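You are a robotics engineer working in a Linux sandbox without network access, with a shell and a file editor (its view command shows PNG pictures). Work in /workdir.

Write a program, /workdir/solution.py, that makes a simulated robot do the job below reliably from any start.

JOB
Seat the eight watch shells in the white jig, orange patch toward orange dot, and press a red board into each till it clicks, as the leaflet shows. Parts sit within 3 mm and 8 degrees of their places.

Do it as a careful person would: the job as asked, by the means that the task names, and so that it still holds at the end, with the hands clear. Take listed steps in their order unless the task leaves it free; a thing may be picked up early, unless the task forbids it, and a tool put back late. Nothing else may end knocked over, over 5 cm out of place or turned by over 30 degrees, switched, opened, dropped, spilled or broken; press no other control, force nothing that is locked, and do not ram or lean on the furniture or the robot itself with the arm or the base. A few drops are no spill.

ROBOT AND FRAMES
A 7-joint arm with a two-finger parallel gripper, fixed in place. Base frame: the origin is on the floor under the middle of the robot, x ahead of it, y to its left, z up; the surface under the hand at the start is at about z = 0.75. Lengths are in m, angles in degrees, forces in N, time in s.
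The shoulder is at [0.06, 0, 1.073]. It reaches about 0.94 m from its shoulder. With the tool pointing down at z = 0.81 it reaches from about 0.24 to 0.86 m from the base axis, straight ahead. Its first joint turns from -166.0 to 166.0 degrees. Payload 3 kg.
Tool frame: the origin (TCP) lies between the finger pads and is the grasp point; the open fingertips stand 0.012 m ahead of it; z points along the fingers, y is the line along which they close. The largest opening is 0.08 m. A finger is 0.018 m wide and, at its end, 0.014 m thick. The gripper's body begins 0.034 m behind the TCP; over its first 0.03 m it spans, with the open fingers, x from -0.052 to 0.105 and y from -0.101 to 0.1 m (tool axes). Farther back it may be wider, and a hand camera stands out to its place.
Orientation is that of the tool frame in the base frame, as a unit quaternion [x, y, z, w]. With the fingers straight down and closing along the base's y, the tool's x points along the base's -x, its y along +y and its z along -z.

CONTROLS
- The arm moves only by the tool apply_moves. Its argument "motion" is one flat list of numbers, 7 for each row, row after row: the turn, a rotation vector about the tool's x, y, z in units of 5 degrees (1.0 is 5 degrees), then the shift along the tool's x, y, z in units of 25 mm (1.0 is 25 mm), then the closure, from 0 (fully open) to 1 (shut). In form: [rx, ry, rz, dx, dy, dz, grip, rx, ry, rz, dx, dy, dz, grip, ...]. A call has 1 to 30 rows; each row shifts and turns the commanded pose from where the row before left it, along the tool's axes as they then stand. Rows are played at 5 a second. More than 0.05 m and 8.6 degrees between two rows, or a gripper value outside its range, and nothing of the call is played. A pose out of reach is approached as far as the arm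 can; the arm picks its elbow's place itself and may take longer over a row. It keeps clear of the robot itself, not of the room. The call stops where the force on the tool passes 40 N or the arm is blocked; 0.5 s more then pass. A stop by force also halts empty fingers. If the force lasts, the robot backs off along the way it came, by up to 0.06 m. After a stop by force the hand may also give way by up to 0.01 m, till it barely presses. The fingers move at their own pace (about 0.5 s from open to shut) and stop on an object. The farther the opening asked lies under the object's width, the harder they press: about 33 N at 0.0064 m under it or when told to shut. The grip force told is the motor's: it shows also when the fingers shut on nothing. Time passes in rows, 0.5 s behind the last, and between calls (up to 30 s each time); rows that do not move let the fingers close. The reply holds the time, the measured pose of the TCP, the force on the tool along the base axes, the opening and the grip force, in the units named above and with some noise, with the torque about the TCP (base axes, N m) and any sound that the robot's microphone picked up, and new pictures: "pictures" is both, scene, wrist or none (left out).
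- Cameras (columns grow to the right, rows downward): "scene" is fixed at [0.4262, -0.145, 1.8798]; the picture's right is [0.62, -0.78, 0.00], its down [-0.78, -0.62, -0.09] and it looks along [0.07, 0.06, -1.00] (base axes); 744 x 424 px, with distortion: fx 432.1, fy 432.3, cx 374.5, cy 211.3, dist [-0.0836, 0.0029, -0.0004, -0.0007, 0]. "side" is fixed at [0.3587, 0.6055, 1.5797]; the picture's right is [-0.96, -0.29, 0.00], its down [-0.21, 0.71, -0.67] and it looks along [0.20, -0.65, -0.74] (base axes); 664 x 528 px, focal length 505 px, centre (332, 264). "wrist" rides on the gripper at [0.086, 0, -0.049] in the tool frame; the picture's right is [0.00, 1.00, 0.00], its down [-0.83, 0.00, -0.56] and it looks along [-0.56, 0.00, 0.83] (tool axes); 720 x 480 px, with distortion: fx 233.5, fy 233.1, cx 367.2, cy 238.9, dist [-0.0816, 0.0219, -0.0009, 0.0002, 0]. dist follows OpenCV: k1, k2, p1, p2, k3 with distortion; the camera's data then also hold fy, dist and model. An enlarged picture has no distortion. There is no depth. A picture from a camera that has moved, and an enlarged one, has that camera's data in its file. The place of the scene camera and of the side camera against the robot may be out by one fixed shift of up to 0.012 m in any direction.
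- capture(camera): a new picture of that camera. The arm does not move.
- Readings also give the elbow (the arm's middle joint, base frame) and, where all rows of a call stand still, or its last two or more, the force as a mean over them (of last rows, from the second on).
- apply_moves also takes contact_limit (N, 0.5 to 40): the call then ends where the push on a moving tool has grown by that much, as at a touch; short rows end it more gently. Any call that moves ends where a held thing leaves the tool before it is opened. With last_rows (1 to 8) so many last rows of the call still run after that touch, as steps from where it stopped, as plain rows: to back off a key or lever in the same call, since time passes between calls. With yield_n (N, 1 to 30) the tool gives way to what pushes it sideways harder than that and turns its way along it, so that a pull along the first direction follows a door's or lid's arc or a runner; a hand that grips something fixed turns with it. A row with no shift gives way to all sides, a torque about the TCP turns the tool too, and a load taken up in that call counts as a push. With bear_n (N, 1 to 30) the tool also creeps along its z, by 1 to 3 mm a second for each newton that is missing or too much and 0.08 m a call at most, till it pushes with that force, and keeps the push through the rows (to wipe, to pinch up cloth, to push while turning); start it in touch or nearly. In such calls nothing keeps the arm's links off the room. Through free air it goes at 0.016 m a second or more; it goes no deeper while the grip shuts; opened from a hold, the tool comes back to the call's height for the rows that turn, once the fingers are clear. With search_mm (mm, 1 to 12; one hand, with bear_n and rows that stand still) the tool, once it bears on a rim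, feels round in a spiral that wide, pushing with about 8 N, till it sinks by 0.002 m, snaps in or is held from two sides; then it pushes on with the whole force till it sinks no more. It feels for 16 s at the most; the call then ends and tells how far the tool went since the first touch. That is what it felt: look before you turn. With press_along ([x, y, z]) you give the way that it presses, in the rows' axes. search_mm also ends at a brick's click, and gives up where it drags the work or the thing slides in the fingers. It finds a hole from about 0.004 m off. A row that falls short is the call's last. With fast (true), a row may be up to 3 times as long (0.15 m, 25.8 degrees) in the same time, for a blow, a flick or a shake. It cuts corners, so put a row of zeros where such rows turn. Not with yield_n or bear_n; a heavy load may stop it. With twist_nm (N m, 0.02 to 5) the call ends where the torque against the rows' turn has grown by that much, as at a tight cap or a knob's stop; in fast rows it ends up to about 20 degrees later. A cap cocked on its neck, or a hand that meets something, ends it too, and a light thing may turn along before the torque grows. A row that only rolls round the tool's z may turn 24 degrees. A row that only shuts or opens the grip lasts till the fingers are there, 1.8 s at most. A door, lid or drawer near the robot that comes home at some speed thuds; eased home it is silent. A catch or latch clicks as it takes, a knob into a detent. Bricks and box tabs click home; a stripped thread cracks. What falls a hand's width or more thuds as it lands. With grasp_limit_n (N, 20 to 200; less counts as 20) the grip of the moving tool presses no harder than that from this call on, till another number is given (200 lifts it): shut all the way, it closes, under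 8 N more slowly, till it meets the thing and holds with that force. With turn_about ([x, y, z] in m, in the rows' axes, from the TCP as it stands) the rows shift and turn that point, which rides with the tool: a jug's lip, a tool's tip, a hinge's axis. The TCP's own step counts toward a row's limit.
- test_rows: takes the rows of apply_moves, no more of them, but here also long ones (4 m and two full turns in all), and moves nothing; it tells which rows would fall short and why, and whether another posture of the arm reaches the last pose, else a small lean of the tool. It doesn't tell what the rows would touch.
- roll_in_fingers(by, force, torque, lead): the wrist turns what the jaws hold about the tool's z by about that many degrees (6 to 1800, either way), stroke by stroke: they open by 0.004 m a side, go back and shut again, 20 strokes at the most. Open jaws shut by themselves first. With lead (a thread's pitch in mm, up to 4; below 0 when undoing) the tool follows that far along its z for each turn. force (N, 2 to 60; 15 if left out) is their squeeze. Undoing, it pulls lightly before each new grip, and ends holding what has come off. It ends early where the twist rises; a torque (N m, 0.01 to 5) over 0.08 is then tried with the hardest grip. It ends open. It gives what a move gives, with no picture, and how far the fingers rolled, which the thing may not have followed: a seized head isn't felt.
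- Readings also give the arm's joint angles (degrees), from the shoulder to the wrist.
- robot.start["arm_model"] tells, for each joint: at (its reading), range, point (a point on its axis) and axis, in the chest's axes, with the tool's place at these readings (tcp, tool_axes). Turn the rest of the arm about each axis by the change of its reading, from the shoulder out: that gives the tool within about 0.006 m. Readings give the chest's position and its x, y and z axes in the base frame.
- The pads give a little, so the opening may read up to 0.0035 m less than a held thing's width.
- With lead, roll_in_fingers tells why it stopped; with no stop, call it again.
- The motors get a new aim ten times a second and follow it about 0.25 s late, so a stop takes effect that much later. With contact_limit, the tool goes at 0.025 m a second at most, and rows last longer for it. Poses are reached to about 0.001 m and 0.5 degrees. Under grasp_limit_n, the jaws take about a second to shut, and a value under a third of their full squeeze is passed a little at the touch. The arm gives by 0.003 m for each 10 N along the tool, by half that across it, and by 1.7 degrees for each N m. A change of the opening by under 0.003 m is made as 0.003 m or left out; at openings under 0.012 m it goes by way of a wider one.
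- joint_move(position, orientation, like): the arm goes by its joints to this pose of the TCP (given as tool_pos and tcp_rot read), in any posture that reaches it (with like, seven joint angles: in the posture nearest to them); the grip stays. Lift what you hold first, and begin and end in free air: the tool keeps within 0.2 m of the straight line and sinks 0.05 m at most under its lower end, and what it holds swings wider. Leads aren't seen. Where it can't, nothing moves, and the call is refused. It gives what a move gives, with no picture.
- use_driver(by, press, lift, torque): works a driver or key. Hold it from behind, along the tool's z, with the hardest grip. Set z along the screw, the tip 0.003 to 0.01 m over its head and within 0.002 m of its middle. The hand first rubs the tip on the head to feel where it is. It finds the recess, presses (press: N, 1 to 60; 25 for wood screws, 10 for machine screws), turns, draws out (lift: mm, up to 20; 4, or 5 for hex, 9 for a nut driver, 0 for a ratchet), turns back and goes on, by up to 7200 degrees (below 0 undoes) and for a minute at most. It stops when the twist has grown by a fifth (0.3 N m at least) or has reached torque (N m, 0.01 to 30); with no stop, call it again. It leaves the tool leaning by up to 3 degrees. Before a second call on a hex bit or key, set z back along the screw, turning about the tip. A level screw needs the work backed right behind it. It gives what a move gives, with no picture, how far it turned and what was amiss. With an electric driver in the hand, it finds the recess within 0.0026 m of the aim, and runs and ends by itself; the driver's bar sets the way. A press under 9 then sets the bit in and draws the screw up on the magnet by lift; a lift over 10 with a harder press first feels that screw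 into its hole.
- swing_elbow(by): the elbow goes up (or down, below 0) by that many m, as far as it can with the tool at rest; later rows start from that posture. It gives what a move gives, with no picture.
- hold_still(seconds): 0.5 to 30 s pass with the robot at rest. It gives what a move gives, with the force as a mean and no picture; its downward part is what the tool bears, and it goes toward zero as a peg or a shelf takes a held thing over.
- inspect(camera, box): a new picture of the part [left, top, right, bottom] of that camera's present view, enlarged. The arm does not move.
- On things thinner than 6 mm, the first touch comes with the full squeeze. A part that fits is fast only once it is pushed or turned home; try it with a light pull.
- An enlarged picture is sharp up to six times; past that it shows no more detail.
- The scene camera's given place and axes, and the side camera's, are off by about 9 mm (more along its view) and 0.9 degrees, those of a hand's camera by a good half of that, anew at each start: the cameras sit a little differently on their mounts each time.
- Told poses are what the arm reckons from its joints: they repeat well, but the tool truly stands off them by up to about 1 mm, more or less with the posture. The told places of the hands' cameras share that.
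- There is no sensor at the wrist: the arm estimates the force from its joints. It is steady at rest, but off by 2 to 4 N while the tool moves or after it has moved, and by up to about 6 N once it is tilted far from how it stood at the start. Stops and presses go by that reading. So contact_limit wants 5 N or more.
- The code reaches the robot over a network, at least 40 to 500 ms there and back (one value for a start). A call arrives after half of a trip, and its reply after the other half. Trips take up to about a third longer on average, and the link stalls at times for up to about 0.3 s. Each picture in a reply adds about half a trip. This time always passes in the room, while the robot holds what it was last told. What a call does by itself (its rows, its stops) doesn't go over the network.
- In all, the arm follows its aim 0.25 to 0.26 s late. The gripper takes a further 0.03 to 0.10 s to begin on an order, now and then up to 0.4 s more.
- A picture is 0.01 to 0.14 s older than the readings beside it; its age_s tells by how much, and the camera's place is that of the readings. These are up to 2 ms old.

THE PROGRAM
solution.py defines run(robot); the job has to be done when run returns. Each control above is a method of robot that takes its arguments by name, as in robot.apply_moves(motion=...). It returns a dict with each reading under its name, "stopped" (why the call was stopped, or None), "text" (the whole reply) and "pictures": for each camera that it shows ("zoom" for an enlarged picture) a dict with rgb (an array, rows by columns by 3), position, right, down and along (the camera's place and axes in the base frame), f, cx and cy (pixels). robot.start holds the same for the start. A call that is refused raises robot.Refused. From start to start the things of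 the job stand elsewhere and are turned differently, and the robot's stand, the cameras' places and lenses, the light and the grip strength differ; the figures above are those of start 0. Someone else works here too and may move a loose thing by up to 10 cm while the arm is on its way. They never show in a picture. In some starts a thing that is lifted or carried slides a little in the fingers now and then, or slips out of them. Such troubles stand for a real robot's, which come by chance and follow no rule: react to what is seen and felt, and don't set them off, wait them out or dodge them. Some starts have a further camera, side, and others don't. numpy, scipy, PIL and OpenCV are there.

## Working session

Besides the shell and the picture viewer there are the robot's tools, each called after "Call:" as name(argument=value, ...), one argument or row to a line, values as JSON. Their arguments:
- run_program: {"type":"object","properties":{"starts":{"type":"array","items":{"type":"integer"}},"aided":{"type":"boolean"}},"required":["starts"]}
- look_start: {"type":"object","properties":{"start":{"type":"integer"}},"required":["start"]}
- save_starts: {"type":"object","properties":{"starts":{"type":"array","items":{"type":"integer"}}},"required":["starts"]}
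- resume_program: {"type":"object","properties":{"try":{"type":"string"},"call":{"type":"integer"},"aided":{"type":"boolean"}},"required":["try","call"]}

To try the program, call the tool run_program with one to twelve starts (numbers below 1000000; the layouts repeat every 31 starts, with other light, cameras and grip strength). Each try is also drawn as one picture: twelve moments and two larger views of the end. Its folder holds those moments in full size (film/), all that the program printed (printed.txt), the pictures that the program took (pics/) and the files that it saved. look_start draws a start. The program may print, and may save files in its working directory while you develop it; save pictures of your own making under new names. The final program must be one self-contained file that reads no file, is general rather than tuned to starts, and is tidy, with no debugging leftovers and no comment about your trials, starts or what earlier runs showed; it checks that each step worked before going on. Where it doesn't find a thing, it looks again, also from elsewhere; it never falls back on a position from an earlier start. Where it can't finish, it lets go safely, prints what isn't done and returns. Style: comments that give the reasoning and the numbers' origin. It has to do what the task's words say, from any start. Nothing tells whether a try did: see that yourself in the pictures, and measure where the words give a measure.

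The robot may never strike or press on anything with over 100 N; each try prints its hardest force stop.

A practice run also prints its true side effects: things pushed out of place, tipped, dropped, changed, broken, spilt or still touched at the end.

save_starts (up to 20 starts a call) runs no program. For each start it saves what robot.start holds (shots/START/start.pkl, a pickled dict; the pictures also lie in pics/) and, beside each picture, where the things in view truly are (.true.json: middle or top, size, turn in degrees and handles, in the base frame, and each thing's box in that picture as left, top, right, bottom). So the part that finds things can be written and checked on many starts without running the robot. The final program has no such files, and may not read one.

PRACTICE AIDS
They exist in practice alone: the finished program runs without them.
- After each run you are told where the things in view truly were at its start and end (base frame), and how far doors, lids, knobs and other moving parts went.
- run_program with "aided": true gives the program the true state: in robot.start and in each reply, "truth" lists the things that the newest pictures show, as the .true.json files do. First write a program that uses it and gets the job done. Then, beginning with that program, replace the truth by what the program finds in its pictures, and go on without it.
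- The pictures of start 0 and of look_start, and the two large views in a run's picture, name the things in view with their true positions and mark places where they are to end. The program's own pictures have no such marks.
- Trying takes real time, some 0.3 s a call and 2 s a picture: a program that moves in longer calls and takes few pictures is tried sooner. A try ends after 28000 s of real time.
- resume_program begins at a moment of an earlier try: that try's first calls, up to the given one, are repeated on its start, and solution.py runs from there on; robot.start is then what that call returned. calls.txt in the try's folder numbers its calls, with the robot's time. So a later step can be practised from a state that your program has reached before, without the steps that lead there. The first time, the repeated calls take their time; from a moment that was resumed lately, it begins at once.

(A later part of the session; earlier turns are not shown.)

```bash
cd /workdir && ls && cat mk.sh && wc -l src/*.py && sed -n 1,330p src/a_vision.py
```

```text
dev
mk.sh
pics
runs
shots
solution.py
src
src_011
src_027
src_033
src_038
src_042
start0
#!/bin/sh
# mk.sh [extra files]: builds solution.py
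cd /workdir; cat src/a_vision.py src/b_arm.py src/c_place.py src/d_job.py > dev/sol.py; cat dev/sol.py "$@" > solution.py; python3 -m py_compile solution.py && wc -l dev/sol.py; rm -rf __pycache__
  471 src/a_vision.py
  244 src/b_arm.py
  402 src/c_place.py
  571 src/d_job.py
 1688 total
"""Seat eight watch shells in the jig and press a red board into each.

The order is the leaflet's: a shell into the far left nest, its board, seven
more shells, seven more boards. A board's battery ends on the side away from
the orange dot.

The wrist camera is first calibrated on the jig's dots. Parts are then found by
fitting their edges in enlarged pictures, again before each grip, and once more
in the fingers, so that a moved or slid part costs no accuracy. A board is only
1 mm thick and can't be pinched off the table; it is carried, with the lightest
grip, by its battery, which stands up on stiff leads.

Boards that lie on the jig are cleared off first, and eased out where they are
wedged between the nests. A part that can't be taken the way it has to go in
(too far, tilted, hemmed in) is put on a free spot and taken anew. After any
mishap the table is surveyed again, and the job goes on from what is seen.

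Poses are 4 x 4 matrices, lengths in m and angles in degrees. The sizes of the
things were triangulated in calibrated close-ups.
"""
from collections import Counter
from copy import copy
from dataclasses import dataclass
from itertools import permutations, product

import cv2
import numpy as np
from numpy.linalg import inv, norm
from scipy.optimize import least_squares
from scipy.spatial.transform import Rotation

MM = 0.001
UP = np.array([0.0, 0.0, 1.0])
TABLE_Z = 0.75  # As told; the calibration measures it.


class Trouble(Exception):
    """A step did not work; the job goes on from what is seen next."""


# ---------------------------------------------------------------- geometry

def pose(rotation=np.eye(3), place=(0, 0, 0)):
    rotation, place = np.asarray(rotation, float), np.asarray(place, float)
    out = np.zeros(np.broadcast_shapes(rotation.shape[:-2], place.shape[:-1]) + (4, 4))
    out[..., :3, :3], out[..., :3, 3], out[..., 3, 3] = rotation, place, 1
    return out


def shift(x=0.0, y=0.0, z=0.0):
    return pose(place=(x, y, z))


def spin(axis, degrees):
    vector = np.multiply.outer(np.radians(degrees), np.eye(3)["xyz".index(axis)])
    return pose(Rotation.from_rotvec(vector).as_matrix())


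def nudge(six):
    """The pose of a rotation vector (radians) and a shift."""
    return pose(Rotation.from_rotvec(six[:3]).as_matrix(), six[3:])


def carry(frames, points):
    """Points (n x 3) given in one or many frames, in the frames' parent."""
    return np.asarray(points) @ np.swapaxes(frames[..., :3, :3], -1, -2) + frames[..., None, :3, 3]


def unit(vectors):
    return vectors / np.maximum(norm(vectors, axis=-1, keepdims=True), 1e-12)


def dot(a, b):
    return np.sum(a * b, axis=-1)


def angle(a, b):
    return np.degrees(np.arccos(np.clip(dot(unit(a), unit(b)), -1, 1)))


def heading(vectors):
    return np.degrees(np.arctan2(vectors[..., 1], vectors[..., 0]))


def tilt(frames):
    return angle(frames[..., :3, 2], UP)


def levelled(frame):
    return shift(*frame[:3, 3]) @ spin("z", heading(frame[:3, 0]))


def apart(a, b):
    """The distance and the angle between two poses."""
    turn = Rotation.from_matrix(a[:3, :3].T @ b[:3, :3])
    return norm(a[:3, 3] - b[:3, 3]), np.degrees(turn.magnitude())


def lattice(xs, ys, zs):
    """All points with these coordinates, which are in mm."""
    return np.array(list(product(xs, ys, zs)), float) * MM


# ---------------------------------------------------------------- pictures

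class View:
    """A picture with its camera; `correction` leads from its told pose to its true one."""

    def __init__(self, picture, correction=np.eye(4)):
        self.rgb = np.asarray(picture["rgb"], np.float32)
        axes = np.column_stack([picture[key] for key in ("right", "down", "along")])
        self.told = pose(Rotation.from_matrix(axes).as_matrix(), picture["position"])
        self.pose = self.told @ correction
        self.focal = np.array([picture["f"], picture.get("fy", picture["f"])])
        self.centre = np.array([picture["cx"], picture["cy"]])
        self.dist = np.array(picture.get("dist", np.zeros(5)), float)
        self.size = np.array(self.rgb.shape[1::-1])
        self.fingers = np.zeros(self.rgb.shape[:2], np.float32)  # 1 where they hide the view.

    def project(self, points):
        local = (points - self.pose[:3, 3]) @ self.pose[:3, :3]
        # Clipping sends what is beside or behind the camera far out of the picture.
        x, y = (np.clip(local[..., i] / np.maximum(local[..., 2], 1e-6), -3, 3) for i in (0, 1))
        k1, k2, p1, p2, k3 = self.dist
        r2 = x * x + y * y
        gain = 1 + r2 * (k1 + r2 * (k2 + r2 * k3))
        bent = [x * gain + 2 * p1 * x * y + p2 * (r2 + 2 * x * x),
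                y * gain + 2 * p2 * x * y + p1 * (r2 + 2 * y * y)]
        return np.stack(bent, -1) * self.focal + self.centre

    def on_plane(self, pixels, z):
        """Where the rays of these pixels meet the level plane at z."""
        bent = ((np.asarray(pixels, float) - self.centre) / self.focal).reshape(-1, 1, 2)
        flat = cv2.undistortPointsIter(bent, np.eye(3), self.dist, None, None,
                                       (cv2.TERM_CRITERIA_COUNT, 20, 0)).reshape(-1, 2)
        rays = np.column_stack([flat, np.ones(len(flat))]) @ self.pose[:3, :3].T
        return self.pose[:3, 3] + rays * (z - self.pose[2, 3]) / np.minimum(rays[:, 2:], -1e-3)

    def shows(self, points, border=2):
        pixels = self.project(points)
        return np.all((pixels >= border) & (pixels < self.size - border), axis=-1)

    def scale(self, point):
        """Pixels for each metre at this point."""
        return self.focal[0] / max((point - self.pose[:3, 3]) @ self.pose[:3, 2], 0.03)


def sample(image, pixels):
    return cv2.remap(image, pixels.astype(np.float32), None, cv2.INTER_LINEAR,
                     borderMode=cv2.BORDER_REPLICATE)


def colours(rgb):
    """Masks of the colours at the work place, as ratios so that shade doesn't matter."""
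    r, g, b = np.moveaxis(rgb + 4.0, -1, 0)
    pale = np.maximum(g, b) < 1.25 * r  # White under any cast; the table has 1.4 even in glare.
    blue = ~pale & (b > 1.45 * g)       # The table has about 1.1, tray and mat 1.7 or more.
    return {"pale": pale, "blue": blue, "table": ~pale & ~blue & (g > 1.25 * r),
            "red": (r > 1.35 * g) & (r > g + 14) & (b > 0.85 * g),
            "orange": (r > 1.6 * b) & (r > 1.2 * g) & (g > 1.05 * b) & (r > 50)}


def blobs(mask, least):
    """The pixels (column, row) of each patch of at least so many, the largest first."""
    _, labels, stats, _ = cv2.connectedComponentsWithStats(mask.astype(np.uint8))
    order = 1 + np.argsort(-stats[1:, cv2.CC_STAT_AREA])
    return [np.argwhere(labels == i)[:, ::-1] for i in order if stats[i, cv2.CC_STAT_AREA] >= least]


def peaks(score, spacing, least, most):
    """The highest points (column, row) of an image, at least `spacing` pixels apart."""
    score, found = score.astype(np.float32), []
    while len(found) < most:
        _, value, _, where = cv2.minMaxLoc(score)
        if value <= least:
            break
        found.append(np.array(where))
        cv2.circle(score, where, int(spacing), float(least) - 1, -1)
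    return found


# ---------------------------------------------------------------- the parts

# Weights on red, green and blue that are higher inside an edge than outside it.
RED, NOT_RED, ORANGE = (1, -1, 0), (-1, 1, 0), (1, 0, -1)
BRIGHT, BLACK = (0.6, 0.4, 0), (0.3, -0.7, -0.6)
OUTLINE, BOLD, FINE = range(3)


def polygon_edges(corners, top, foot, tint, role, spacing=1.0):
    """Samples along an anticlockwise polygon (mm): x, y, top, foot, normal, tint, role."""
    corners, rows = np.array(corners, float), []
    for a, b in zip(corners, np.roll(corners, -1, axis=0)):
        count = max(1, int(norm(b - a) / spacing))
        along = unit(b - a)
        rows += [[*(a + (b - a) * (i + 0.5) / count), top, foot, along[1], -along[0], *tint, role]
                 for i in range(count)]
    return rows


def box_edges(x, y, length, width, *rest):
    corners = np.array([(-1, -1), (1, -1), (1, 1), (-1, 1)]) * (length / 2, width / 2)
    return polygon_edges(corners + (x, y), *rest)


def disc_edges(x, y, radius, z, tint, count):
    turns = np.arange(count) * 2 * np.pi / count
    return [[x + radius * c, y + radius * s, z, z, c, s, *tint, FINE]
            for c, s in zip(np.cos(turns), np.sin(turns))]


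class Face:
    """One side of a part as pictures show it, in a frame whose z points out of it.

    edges: what is fitted. mark: a patch of colour that leads the search, as its place, its
    tint, the least of that tint for its brightness, and its radius.
    """

    def __init__(self, edges, mark):
        self.edges, self.mark = np.array(edges), mark

    def hidden(self, points, normals, eye):
        return np.zeros(len(points), bool)

    def seen_edges(self, eye, rough):
        """Points, normals and tints of the edges to fit from `eye` (in the part's frame)."""
        points, role = self.edges[:, :3] * MM, self.edges[:, 9]
        normals = np.column_stack([self.edges[:, 4:6], np.zeros(len(points))])
        facing = dot(eye - points, normals) > 0
        # A raised block meets its ground at its foot on the near side, at its top on the far one.
        points[facing, 2] = self.edges[facing, 3] * MM
        # Fine marks would be mixed up from afar; the near outline is blurred by the side face.
        use = role != FINE if rough else ~(facing & (role == OUTLINE))
        use &= ~self.hidden(points, normals, eye)
        return points[use], normals[use], self.edges[use, 6:9]


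class Kind(Face):
    """A sort of part, and its upper side. Its frame lies in the middle of its underside, with
    the jig's axes when it is seated.

    underside: in that frame turned over about x. handle: points of what the pads take;
    grip_at: its middle, which is to lie grip_depth ahead of the TCP. grips: closing axis, width
    and cost, the one that it is put in with first. play: the gap at each open finger. pitch:
    the hand's, for the best view of it. body: points on its hull. seat_z: its height over the
    nest's floor. sure_fit: a share of edges midway between a fallen one's and the best that
    chance gives among all turns.
    """

    def __init__(self):
        super().__init__(self.edges, self.mark)

    def face_toward(self, point):
        """The side that is seen from a point, and that side's frame."""
        return (self, np.eye(4)) if point[2] > 0 else (self.underside, spin("x", 180))


class Shell(Kind):
    """38 x 32 x 9.2 mm with an opening of 33.6 x 27.6; the patch lies toward -x."""
    name = "shell"
    edges = np.array(
        box_edges(0, 0, 26.75, 20.75, 3.2, 3.2, BRIGHT, BOLD, 1.2)      # Grey floor.
        + box_edges(-8.58, 0, 7.8, 12.05, 3.43, 3.43, ORANGE, BOLD)     # Patch.
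        + [row for x, y in product((-16.23, 16.23), (-13.23, 13.23))    # Brass screws.
           for row in disc_edges(x, y, 0.74, 9.15, BRIGHT, 10)])
    mark = np.array([-8.0, 0, 3.5]) * MM, ORANGE, 0.12, 3 * MM
    underside = Face(  # Glare changes all but its outline, whose corners are rounded by 6.5 mm.
        polygon_edges([(np.copysign(12.5, c) + 6.5 * c, np.copysign(9.5, s) + 6.5 * s)
                       for turn in np.radians(np.arange(7.5, 360, 15))
                       for c, s in [(np.cos(turn), np.sin(turn))]], -1.2, -6.3, BLACK, BOLD),
        (np.array([0, 0, -3]) * MM, BLACK, -0.85, 9 * MM))
    handle = np.vstack([lattice(range(-15, 16, 2), (-16, 16), range(2, 10)),
                        lattice((-19, 19), range(-11, 12, 2), range(2, 10))])
    grip_at, grip_depth = np.array([0, 0, 7.0]) * MM, 7.2 * MM  # The tips stay 2.2 mm up.
    grips = [((0, 1, 0), 32 * MM, 0), ((1, 0, 0), 38 * MM, 30)]
    body = lattice(np.linspace(-18, 18, 13), np.linspace(-15, 15, 11), (0, 9.3))
    play, pitch, seat_z, sure_fit = 3 * MM, 0, 0.0, 0.78

    def hidden(self, points, normals, eye):
        """What lies behind the near wall."""
        at_rim = points + (eye - points) * (9.2 * MM - points[:, 2:]) / (eye[2] - points[:, 2:])
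        return (points[:, 2] < 9 * MM) & np.any(abs(at_rim[:, :2]) > (16.2 * MM, 13.2 * MM), axis=1)


class Board(Kind):
    """31.5 x 25.5 x 1 mm; the battery stands beyond +x and leans out, the motor lies beyond -y."""
    name = "board"
    pieces = np.array([(-1.7, 1.73, 5.15, 5.15, 1.97),      # x, y, length, width, top: black chip,
                       (-12.46, -0.87, 2.73, 11.35, 2.67),  # long socket,
                       (-1.91, -4.05, 15.6, 3.8, 2.55),     # gold row,
                       (-1.8, -9.6, 6.95, 2.75, 2.6),       # short socket,
                       (7.64, -6.7, 3.05, 2.68, 1.6),       # small chip,
                       (5.2, -23.0, 8.0, 8.0, 5.2)])        # motor.
    edges = np.array(
        polygon_edges([(-15.83, -12.83), (15.83, -12.83), (15.83, 12.83), (-11.0, 12.83),
                       (-15.83, 8.0)], 0.95, 0.5, RED, OUTLINE, 1.2)
        + [row for piece in pieces[:-1] for row in box_edges(*piece, 1, NOT_RED, BOLD, 1.1)]
        + box_edges(11.16, 5.16, 3.6, 4.5, 2.68, 2.68, NOT_RED, FINE)   # Silver can.
        + disc_edges(-13.2, -10.23, 1.46, 1.1, NOT_RED, 12)             # Gold rings and a pad.
        + disc_edges(12.23, 10.2, 1.46, 1.1, NOT_RED, 12)
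        + disc_edges(-7.44, -11.13, 0.82, 1.1, NOT_RED, 6)
        + [row for x, y in ((-6.87, 10.55), (4.24, 10.55), (8.68, 10.55), (-2.42, 8.38), (-9.1, -9.2))
           for row in box_edges(x, y, 0.96, 1.7, 1.1, 1.1, NOT_RED, FINE)]  # Small white marks.
        + [row for x, y in ((-2.03, 10.9), (-8.7, 4.33), (-8.7, -0.1), (2.45, 2.12), (11.33, -8.8))
           for row in box_edges(x, y, 1.7, 0.96, 1.1, 1.1, NOT_RED, FINE)])
    mark = np.array([1.0, 1.5, 1.0]) * MM, RED, 0.12, 9 * MM
    underside = Face(
        polygon_edges([(-15.83, -8.0), (-11.0, -12.83), (15.83, -12.83), (15.83, 12.83),
                       (-15.83, 12.83)], 0, -0.5, RED, OUTLINE, 1.2)
        + [row for piece in ((-0.72, 2.52, 11.4, 5.15), (-10.57, 4.08, 4.55, 7.2),  # Label, can
                             (5.6, -5.2, 7.6, 7.25), (9.45, 7.65, 6.4, 2.95))       # and chips.
           for row in box_edges(*piece, 0, 0, NOT_RED, BOLD, 1.1)]
        + [row for x, y, radius in ((-9.18, -4.14, 2.1), (-2.46, -4.14, 2.1), (-13.2, 10.2, 1.46))
           for row in disc_edges(x, y, radius, 0, NOT_RED, 12)],                    # Gold pads.
        (np.zeros(3), RED, 0.12, 9 * MM))
    motor = np.array([5.0, -22.0, 3.0]) * MM
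    battery = shift(26.3 * MM, 0, 11.5 * MM) @ spin("z", 6) @ spin("y", 14)  # 3.6 x 16 x 19 mm.
    handle = carry(battery, lattice((-1.8, 1.8), range(-8, 9, 2), np.arange(-9, 9.5, 1.0)))
    grip_at, grip_depth = carry(battery, [(0, 0, 5 * MM)])[0], 3 * MM  # The tips clear a shell's rim.
    # Held by its edges the battery swivels at a touch, so that grip only serves to fetch it.
    grips = [(battery[:3, 0], 3.6 * MM, 0), (battery[:3, 1], 16 * MM, 100)]
    body = np.vstack([lattice(np.linspace(-15, 15, 11), np.linspace(-12, 12, 9), (0, 2.8)),
                      lattice((2, 5, 8), range(-27, -11, 3), (5.5,)),   # Motor and its leads.
                      lattice((15, 18, 21), (-2, 2), (7,)),             # Battery leads.
                      carry(battery, lattice((-1.8, 1.8), np.linspace(-8, 8, 6), (-9, -3, 3, 9.5)))])
    play, pitch, sure_fit = 4.5 * MM, 12, 0.65
    seat_z = 4.7 * MM  # It lies at 5.1 mm and clicks down to 4.3.

    def hidden(self, points, normals, eye):
        """Edges with no red to be seen beside them, for a piece or the battery in the way."""
```

```bash
cd /workdir && sed -n 330,471p src/a_vision.py; cat src/b_arm.py
```

```text
        """Edges with no red to be seen beside them, for a piece or the battery in the way."""
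        beside = points + np.where(self.edges[:, 9:] == OUTLINE, -0.4, 0.4) * MM * normals
        heights = np.array([1, 1.5, 1.9, 2.5, 3.8, 5])[:, None, None] * MM
        rays = (beside + (eye - beside) * (heights - beside[:, 2:]) / (eye[2] - beside[:, 2:])) / MM
        covered = np.any(abs(rays[0, :, :2]) > (15.8, 12.8), axis=1)
        for x, y, length, width, top in self.pieces:
            covered |= np.all(abs(rays - (x, y, 0)) < (length / 2, width / 2, top), axis=2).any(axis=0)
        points, eye = carry(inv(self.battery), points), carry(inv(self.battery), [eye])[0]
        crossing = points + (eye - points) * points[:, :1] / (points[:, :1] - max(eye[0], 1e-6))
        return covered | ((eye[0] > 0) & (abs(crossing[:, 1]) < 9.5 * MM) & (crossing[:, 2] < 13 * MM))


SHELL, BOARD = Shell(), Board()
BOARD_TOP = 2.8 * MM  # Its highest pieces, which take the press.
CATCHES = 5.1 * MM    # How high it lies in its shell before the click.
# Shares of edges met: a right pose in plain view has over 0.7, a wrong one under 0.35.
FAIR_FIT, GOOD_FIT = 0.5, 0.7


def refine(view, face, frame, reaches=(2.5, 1.5, 1.1, 0.6, 0.45, 0.45)):
    """Draw a pose onto the edges in an enlarged picture, seeking them within ever smaller
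    reaches (mm). Gives the share of edges that were met, and the pose."""
    share = 0.0
    for reach in reaches:
        eye = (inv(frame) @ view.pose)[:3, 3]
        points, normals, tints = face.seen_edges(eye, rough=reach > 1)
        if eye[2] < 0.2 * norm(eye) or len(points) < 30:
            return 0.0, frame
        pixels = view.project(carry(frame, points))
        inside = view.shows(carry(frame, points)) & (sample(view.fingers, pixels[None])[0] < 0.5)
        along = unit(view.project(carry(frame, points + 1e-4 * np.cross(UP, normals))) - pixels)
        across = np.column_stack([-along[:, 1], along[:, 0]])
        per_mm = view.scale(frame[:3, 3]) * MM
        step = max(reach * per_mm, 3.0) / 12
        soft = cv2.GaussianBlur(view.rgb, (0, 0), max(0.8, step))
        lines = pixels[:, None] + across[:, None] * step * np.arange(-14, 15)[:, None]
        profile = dot(sample(soft, lines), tints[:, None])
        fall = profile[:, :-2] - profile[:, 2:]
        crests = fall[:, 1:-1] * (fall[:, 1:-1] >= np.maximum(fall[:, :-2], fall[:, 2:]))
        best = 1 + np.argmax(crests * np.exp(-(np.arange(-12, 13) / 16) ** 2), axis=1)
        before, top, after = (fall[np.arange(len(best)), best + i] for i in (-1, 0, 1))
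        vertex = np.clip((after - before) / np.maximum(2 * (2 * top - before - after), 1e-6), -1, 1)
        found = pixels + across * ((best - 13 + vertex) * step)[:, None]
        clear = inside & (top >= np.maximum(before, after))
        clear &= top > max(0.2 * np.percentile(top, 75), 0.8)
        # Gauss-Newton with Cauchy weights; the damping (mm, and 20 mm for a radian) holds
        # what a picture barely tells.
        for _ in range(4):
            to_camera = inv(view.pose) @ frame
            local = carry(to_camera, points)
            flat = local[:, :2] / local[:, 2:]
            miss = dot(found - flat * view.focal - view.centre, across)
            slope = np.column_stack([across, -dot(across, flat)]) * view.focal[0] / local[:, 2:]
            slope = slope @ to_camera[:3, :3]
            jacobian = np.hstack([np.cross(points, slope), slope])
            weighted = jacobian.T * clear / (1 + (miss / (2.5 * step)) ** 2) ** 2
            damping = np.diag(np.repeat([20.0, 1 / MM], 3) * per_mm) ** 2 * 0.02 * reach ** 2
            frame = frame @ nudge(np.linalg.solve(weighted @ jacobian + damping, weighted @ miss))
        met = clear & (abs(miss) < max(0.12 * per_mm, 0.8))
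        share = met.sum() / max(inside.sum(), 0.65 * len(points))
    return share, frame


def best_fit(fits):
    return max(fits, key=lambda fit: fit[0])


# Turns to try in a search: every 12 degrees about a face's normal, which leans by so much in
# so many ways. Only a part that has fallen lies steeply.
FLAT_TURNS, STEEP_TURNS = (
    np.concatenate([spin("z", way) @ spin("y", lean) @ spin("z", np.arange(0, 360, 12) - way)
                    for lean, ways in leans for way in np.arange(ways) * 360 / ways])
    for leans in (((0, 1), (16, 6), (32, 10)), ((50, 15), (68, 18), (86, 20))))


def search(view, face, near, within, turns=FLAT_TURNS):
    """The best fit (share, pose) of a face in any of these turns, up to `within` from a point."""
    place, tint, least, radius = face.mark
    turns = turns[angle(turns[:, :3, 2], view.pose[:3, 3] - near) < 78]  # Others are seen edge-on.
    shrink = min(1.0, 1 / (view.scale(near) * 0.6 * MM))  # Down to 0.6 mm a pixel.
    per_metre = view.scale(near) * shrink
    small = cv2.resize(view.rgb, None, fx=shrink, fy=shrink, interpolation=cv2.INTER_AREA)
    glow = np.clip(small @ np.float32(tint) / (small.mean(axis=2) + 20) - least, 0, 0.25)
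    glow = cv2.GaussianBlur(glow, (0, 0), radius * per_metre, borderType=cv2.BORDER_CONSTANT)
    rows, columns = np.indices(glow.shape)
    middle = view.project(near) * shrink
    glow[np.hypot(columns - middle[0], rows - middle[1]) > (within + 0.01) * per_metre] = 0
    small = cv2.GaussianBlur(small, (0, 0), 0.7 * MM * per_metre)
    points, normals, tints = (a[::2] for a in face.seen_edges(UP, rough=True))
    offsets = lattice(np.arange(-6, 6.1, 1.5), np.arange(-6, 6.1, 1.5), [0])[:, :2] * per_metre
    fits = [(0.0, None)]
    spots = peaks(glow, 0.025 * per_metre, max(0.01, 0.4 * glow.max()), 3)
    for peak in sorted(spots, key=lambda spot: norm(spot - middle)):
        anchor = view.on_plane([(peak + 0.5) / shrink], near[2] + place[2])[0]
        frames = shift(*anchor) @ turns @ shift(*-place)
        inner, outer = (view.project(carry(frames, points + side * MM * normals)) * shrink - 0.5
                        for side in (-1, 1))
        scores = np.array([
            np.tanh(np.einsum("fpc,pc->fp", sample(small, inner + offset)
                              - sample(small, outer + offset), tints) / 30).mean(axis=1)
            for offset in offsets])
        tried = []
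        for index in np.argsort(-scores.max(axis=0)):
            if any(apart(frames[index], other)[1] < 25 for other in tried):
                continue
            tried.append(frames[index])
            move = view.pose[:3, :2] @ offsets[np.argmax(scores[:, index])] / per_metre
            fits.append(refine(view, face, shift(*move) @ frames[index]))
            if len(tried) == 10 or fits[-1][0] > GOOD_FIT:
                break
        if best_fit(fits)[0] > FAIR_FIT:
            break
    frame = best_fit(fits)[1]
    if frame is None or norm((frame[:3, 3] - near)[:2]) > within + 5 * MM:  # That is a neighbour.
        return 0.0, None
    # A flat thing looks nearly the same with its normal mirrored in the line of sight.
    sight = unit(view.pose[:3, 3] - frame[:3, 3]) @ frame[:3, :3]
    mirror = unit(np.cross(UP, sight)) * 2 * np.radians(angle(UP, sight))
    fits += [refine(view, face, frame @ nudge([*turn, 0, 0, 0])) for turn in (0 * UP, mirror)]
    fits.append(refine(view, face, best_fit(fits)[1]))  # The distance settles slowest.
    return best_fit(fits)


def fallen_fits(views, kind, near, within):
    """The sure fits of a part that lies upside down, or steeply and so up to 16 mm higher."""
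    for view, rise, (side, turns) in product(views, (-8, 0, 8, 16), ((UP, STEEP_TURNS), (-UP, FLAT_TURNS))):
        face, flip = kind.face_toward(side)
        share, frame = search(view, face, near + rise * MM * UP, within, turns)
        if share > kind.sure_fit:
            yield share, frame @ flip


def locate(view, kind, guess, within):
    """The pose of a part that should be about at `guess`, or None."""
    face, flip = kind.face_toward((inv(guess) @ view.pose)[:3, 3])
    guess = guess @ flip
    fits = [refine(view, face, guess), refine(view, face, guess, (0.9, 0.7, 0.6, 0.45, 0.45))]
    for rise in (0, -4, 4, -8, 8):  # A search counts on the height, which a slide changes.
        if best_fit(fits)[0] < (FAIR_FIT if rise else GOOD_FIT):
            fits.append(search(view, face, guess[:3, 3] + rise * MM * UP, within))
    share, frame = best_fit(fits)
    return frame @ flip if share > FAIR_FIT and apart(frame, guess)[0] < within else None


# ---------------------------------------------------------------- the arm

SHOULDER = np.array([0.06, 0.0, 1.073])
DOWN = spin("y", 180)  # The fingers point down and the camera is on the side of -x.
FULL_OPENING = 0.08
TIP = 0.012            # From the TCP to the fingertips.
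GRIP_FORCE = 20        # The least there is.
TOUCH_FORCE = 9        # Well over the force reading's error of 4 N.


def ramp(values):
    return np.maximum(values, 0)


def wrapped(degrees):
    return (degrees + 180) % 360 - 180


def posture(tools):
    """With the elbow up: the wrist's room to spare, outward or down to 60 mm over the table, and
    about its three joint angles, the last one from the middle of its range. The lengths are
    those of robot.start["arm_model"]."""
    upper_arm, forearm_length, kink, offset, hand = 0.3266, 0.3928, np.radians(12.1), 0.088, 0.207
    x, y, z = (tools[..., :3, i] for i in range(3))
    knuckle = tools[..., :3, 3] - hand * z - SHOULDER
    aside = ahead = unit(np.cross(z, np.cross(UP, knuckle)))
    for _ in range(4):  # The forearm's line and the wrist's place depend on each other.
        wrist = knuckle - offset * aside
        span, out = norm(wrist, axis=-1), unit(wrist * (1, 1, 0))
        cosine = (span ** 2 + forearm_length ** 2 - upper_arm ** 2) / (2 * span * forearm_length)
        slope = (np.arcsin(wrist[..., 2] / span) - np.arccos(np.clip(cosine, -1, 1)) - kink)[..., None]
        forearm = out * np.cos(slope) + UP * np.sin(slope)
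        # A nearly straight wrist could roll any way; it is taken to stay as it usually is.
        aside = unit(forearm - dot(forearm, z)[..., None] * z
                     + ramp(0.3 - dot(forearm, ahead))[..., None] * ahead)
    twist = np.degrees(np.arctan2(dot(aside, y), -dot(aside, x)))
    spare = np.minimum(upper_arm + forearm_length - span, SHOULDER[2] + wrist[..., 2] - TABLE_Z - 0.06)
    return spare, angle(aside, ahead), 90 - angle(forearm, ahead), wrapped(twist + 45)


def strain(tools):
    """How awkward these poses are for the arm. It is infinite out of reach and near the joints'
    ends: a bend of -33 degrees and a twist of 164, which is less certain with a straight wrist."""
    spare, roll, bend, twist = posture(tools)
    twist = abs(twist) + 1.5 * ramp(20 - bend)
    cost = 1500 * ramp(0.025 - spare) + ramp(22 - bend) + 0.3 * ramp(roll - 45) + 2 * ramp(twist - 140)
    return np.where((spare > 0.002) & (bend > -20) & (roll < 100) & (twist < 161), cost, np.inf)


def handy(tool):
    """A pose to look from, drawn toward the shoulder and turned as far as the arm needs."""
    inward = unit((SHOULDER - tool[:3, 3]) * (1, 1, 0))
    pulls, turns = np.array(list(product(np.arange(0, 0.3, 0.01), range(-40, 41, 10)))).T
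    tools = pose(spin("z", turns)[:, :3, :3] @ tool[:3, :3], tool[:3, 3] + np.outer(pulls, inward))
    return tools[np.argmin(strain(tools) + 300 * pulls + abs(turns))]


def lean_and_yaw(tool):
    """A tool's turn as a lean (rotation vector) that follows a turn about the vertical."""
    lean = unit(np.cross(-UP, tool[:3, 2])) * np.radians(angle(-UP, tool[:3, 2]))
    return lean, heading(-Rotation.from_rotvec(-lean).apply(tool[:3, 0]))


def line(a, b, step, least=1):
    """Poses on the straight way from a to b, each within a row's limits of the one before."""
    (lean_a, yaw_a), (lean_b, yaw_b) = lean_and_yaw(a), lean_and_yaw(b)
    turn = wrapped(yaw_b - yaw_a)
    turning = abs(turn) + np.degrees(norm(lean_b - lean_a))
    count = int(np.ceil(max(least, apart(a, b)[0] / step, turning / 8)))
    parts = np.arange(1, count + 1) / count
    leans = Rotation.from_rotvec(lean_a + np.outer(parts, lean_b - lean_a)).as_matrix()
    places = a[:3, 3] + np.outer(parts, b[:3, 3] - a[:3, 3])
    return list(pose(leans, places) @ spin("z", yaw_a + parts * turn) @ DOWN)


def twist_evenly(route):
    """The route with the tool so turned that the last joint goes evenly from its first angle
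    to its final one, and so never through the gap in its range."""
    twists = posture(route)[3]
    return route @ spin("z", np.linspace(twists[0], twists[-1], len(route)) - twists)


def finger_points(opening):
    """The fingers are 18 mm wide and 14 thick at the tips; behind the TCP they slant outward."""
    one = np.vstack([lattice(np.linspace(-9, 9, 7), np.linspace(0, 14 + 0.45 * ramp(-z), 6), [z])
                     for z in (12, 8, 4, 0, -6, -12, -20, -28)]) + (0, opening / 2, 0)
    return np.vstack([one, one * (1, -1, 1)])


HAND_POINTS = np.vstack([
    lattice(np.linspace(-21, 21, 8), np.linspace(-102, 102, 35), [-32]),    # Underside, 2 mm spare.
    lattice((-27, 27), np.linspace(-104, 104, 27), [-44]),
    lattice((-34, 0, 34), np.linspace(-104, 104, 15), (-60, -100)),
    lattice([-54], np.linspace(-104, 104, 15), (-60, -100)),                # Cable.
    lattice(np.linspace(68, 107, 7), np.linspace(-17, 17, 6), (-34, -66)),  # Camera.
    lattice((-65, 0, 65), (-65, 0, 65), (-120, -200, -290))])               # Wrist.


def hand_points(opening):
    return np.vstack([HAND_POINTS, finger_points(opening)])


class Arm:
    """Moves, grip and wrist camera, in poses of the base frame."""

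    def __init__(self, robot):
        self.robot, self.reading = robot, robot.start
        self.aim = self.tool  # Rows go on from the commanded pose, so it is kept track of.
        self.closure = 1 - self.opening / FULL_OPENING
        self.clicked = False  # Whether a click has been heard since this was last cleared.
        self.first_picture = robot.start["pictures"]["wrist"]
        self.mount = inv(self.tool) @ View(self.first_picture).told
        self.correction = np.eye(4)

    @property
    def tool(self):
        return pose(Rotation.from_quat(self.reading["tcp_rot"]).as_matrix(), self.reading["tool_pos"])

    @property
    def opening(self):
        return self.reading["gripper_width"]

    @property
    def holding(self):
        return self.closure == 1 and self.opening > 1.5 * MM

    def follow(self, poses, pressing=False, **options):
        """Play rows through these poses; tells whether they ran to their end."""
        for first in range(0, len(poses), 30):
            batch, motion = poses[first:first + 30], []
            for a, b in zip([self.aim] + batch, batch):
                step = inv(a) @ b
                motion += [*Rotation.from_matrix(step[:3, :3]).as_rotvec(degrees=True) / 5,
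                           *step[:3, 3] / 0.025, np.clip(self.closure, 0, 1)]
            self.reading = self.robot.apply_moves(motion=[float(v) for v in motion], **options)
            self.clicked |= any(word in str(self.reading.get("heard")) for word in ("snap", "click"))
            self.aim = batch[-1]
            if self.reading["stopped"] or "out of reach" in self.reading["text"]:
                self.aim = self.tool
                return False
            if not pressing:
                # The tool scatters by 0.3 mm round its aim, so one reading only counts for a
                # half; a larger gap is no scatter.
                gap = inv(self.aim) @ self.tool
                weight = 1 if norm(gap[:3, 3]) > 1.5 * MM else 1 / 2
                self.aim = self.aim @ nudge(
                    weight * np.r_[Rotation.from_matrix(gap[:3, :3]).as_rotvec(), gap[:3, 3]])
        return True

    def run_through(self, corners, step=0.035):
        """Go through free air from pose to pose. The still row at the end steadies pictures."""
        goal = corners[-1]
        for _ in range(3):
            rows = [row for a, b in zip([self.aim, *corners], corners) for row in line(a, b, step)]
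            if not self.follow(rows + [goal]):
                raise Trouble(self.reading["stopped"] or "the way leads out of reach")
            distance, turn = apart(self.tool, goal)
            if distance < 1.5 * MM and turn < 1.5:
                return
            corners = [goal]
        raise Trouble("the arm doesn't get to its place")

    def move(self, goal, step=0.012):
        self.run_through([goal], step)

    def settle(self, goal):
        """Come down to a pose, anew until the tool's scatter sideways happens to be small."""
        for _ in range(5):
            self.run_through([shift(z=2.5 * MM) @ goal, goal], 4 * MM)
            if norm((self.tool - goal)[:2, 3]) < 0.35 * MM:
                break

    def feel(self, goal, step=2 * MM, force=TOUCH_FORCE):
        """Go slowly until a touch; gives the way that was left."""
        self.follow(line(self.aim, goal, step), pressing=True, contact_limit=force)
        return apart(self.tool, goal)[0]

    def bear(self, touch, force):
        """Press down from the pose of first touch, until there is a click or that force."""
        self.move(shift(z=5 * MM) @ touch)
        idle = self.reading["ft_force"][2]
        for depth in np.arange(2, 20, 1.5) * MM:  # The arm gives by 1 mm for 2 to 4 N.
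            free = self.follow(line(self.aim, shift(z=-depth) @ touch, 1.6 * MM), pressing=True)
            if self.clicked or not free or self.reading["ft_force"][2] - idle > force:
                break

    def ease(self, force, turn, length):
        """Push what is held with a steady force and turn it slowly, until it has gone that far
        or stays put. A wedged part only creeps, by 0.2 mm and 0.6 degrees a second."""
        start, shut, turned, trail = self.tool, self.opening, 0.0, []
        while self.holding and len(trail) < 150 and apart(self.tool, start)[0] < length:
            if self.opening < shut + 0.6 * MM:  # A part that lags in its turn prises the jaws open.
                turned = min(turned + 1.5, norm(turn))
            lack = (force + self.reading["ft_force"]) / 4 * MM  # Arm and pads give 1 mm for 4 N.
            goal = pose(Rotation.from_rotvec(turned * unit(turn), degrees=True).as_matrix() @ start[:3, :3],
                        self.aim[:3, 3] + lack / max(1, norm(lack) / (2.5 * MM)))
            self.follow(line(self.aim, goal, MM, least=5), pressing=True)
            trail.append(np.r_[self.tool[:3, 3] / MM, turned])
            if len(trail) > 8 and norm(trail[-1] - trail[-9]) < 0.6:
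                break
        self.follow(line(self.aim, self.tool, 2 * MM), pressing=True)

    def open(self, opening, force=GRIP_FORCE):
        self.closure = 1 - opening / FULL_OPENING
        self.follow([self.aim] * 3, pressing=True, grasp_limit_n=force)

    def route(self, goal):
        """The straight way from here to a pose, with poses enough for the last joint's turn."""
        twist = abs(posture(goal)[3] - posture(self.aim)[3])
        return np.array([self.aim] + line(self.aim, goal, 0.025, twist / 6))

    def raise_elbow(self):
        """The arm leaves its elbow wherever a turn has put it, but `posture` counts on it up."""
        if abs(self.reading["joint angles"][2]) > 20:
            self.reading = self.robot.swing_elbow(by=0.3)
            self.aim = self.tool

    def unwind(self, goal):
        """Go by the joints to a pose near the start's height, in the usual posture."""
        like = [float(heading(goal[:3, 3] - SHOULDER)), -10, 0, 130, 0, 60, 0]
        self.reading = self.robot.joint_move(
            position=goal[:3, 3].tolist(), like=like,
            orientation=Rotation.from_matrix(goal[:3, :3]).as_quat().tolist())
        self.aim = self.tool

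    def picture(self):
        return View(self.robot.capture(camera="wrist")["pictures"]["wrist"], self.correction)

    def close_up(self, point, radius):
        """An enlarged picture of what lies within `radius` of a point."""
        view = View(self.first_picture)
        view.pose = self.tool @ self.mount @ self.correction
        # Pictures are 3 by 2, and a box under 120 x 80 pixels gains no detail.
        half = np.clip(radius * view.scale(point), 40, view.size[1] / 2) * np.array([1.5, 1])
        middle = np.clip(view.project(point), half, view.size - half)
        box = [int(v) for v in (*(middle - half), *(middle + half))]
        view = View(self.robot.inspect(camera="wrist", box=box)["pictures"]["zoom"], self.correction)
        for finger in np.split(finger_points(self.opening), 2):
            for piece in finger[finger[:, 2] >= 0], finger[finger[:, 2] <= 0]:
                outline = cv2.convexHull(view.project(carry(self.tool, piece)).astype(np.int32))
                cv2.fillConvexPoly(view.fingers, outline, 1)
        return view
```

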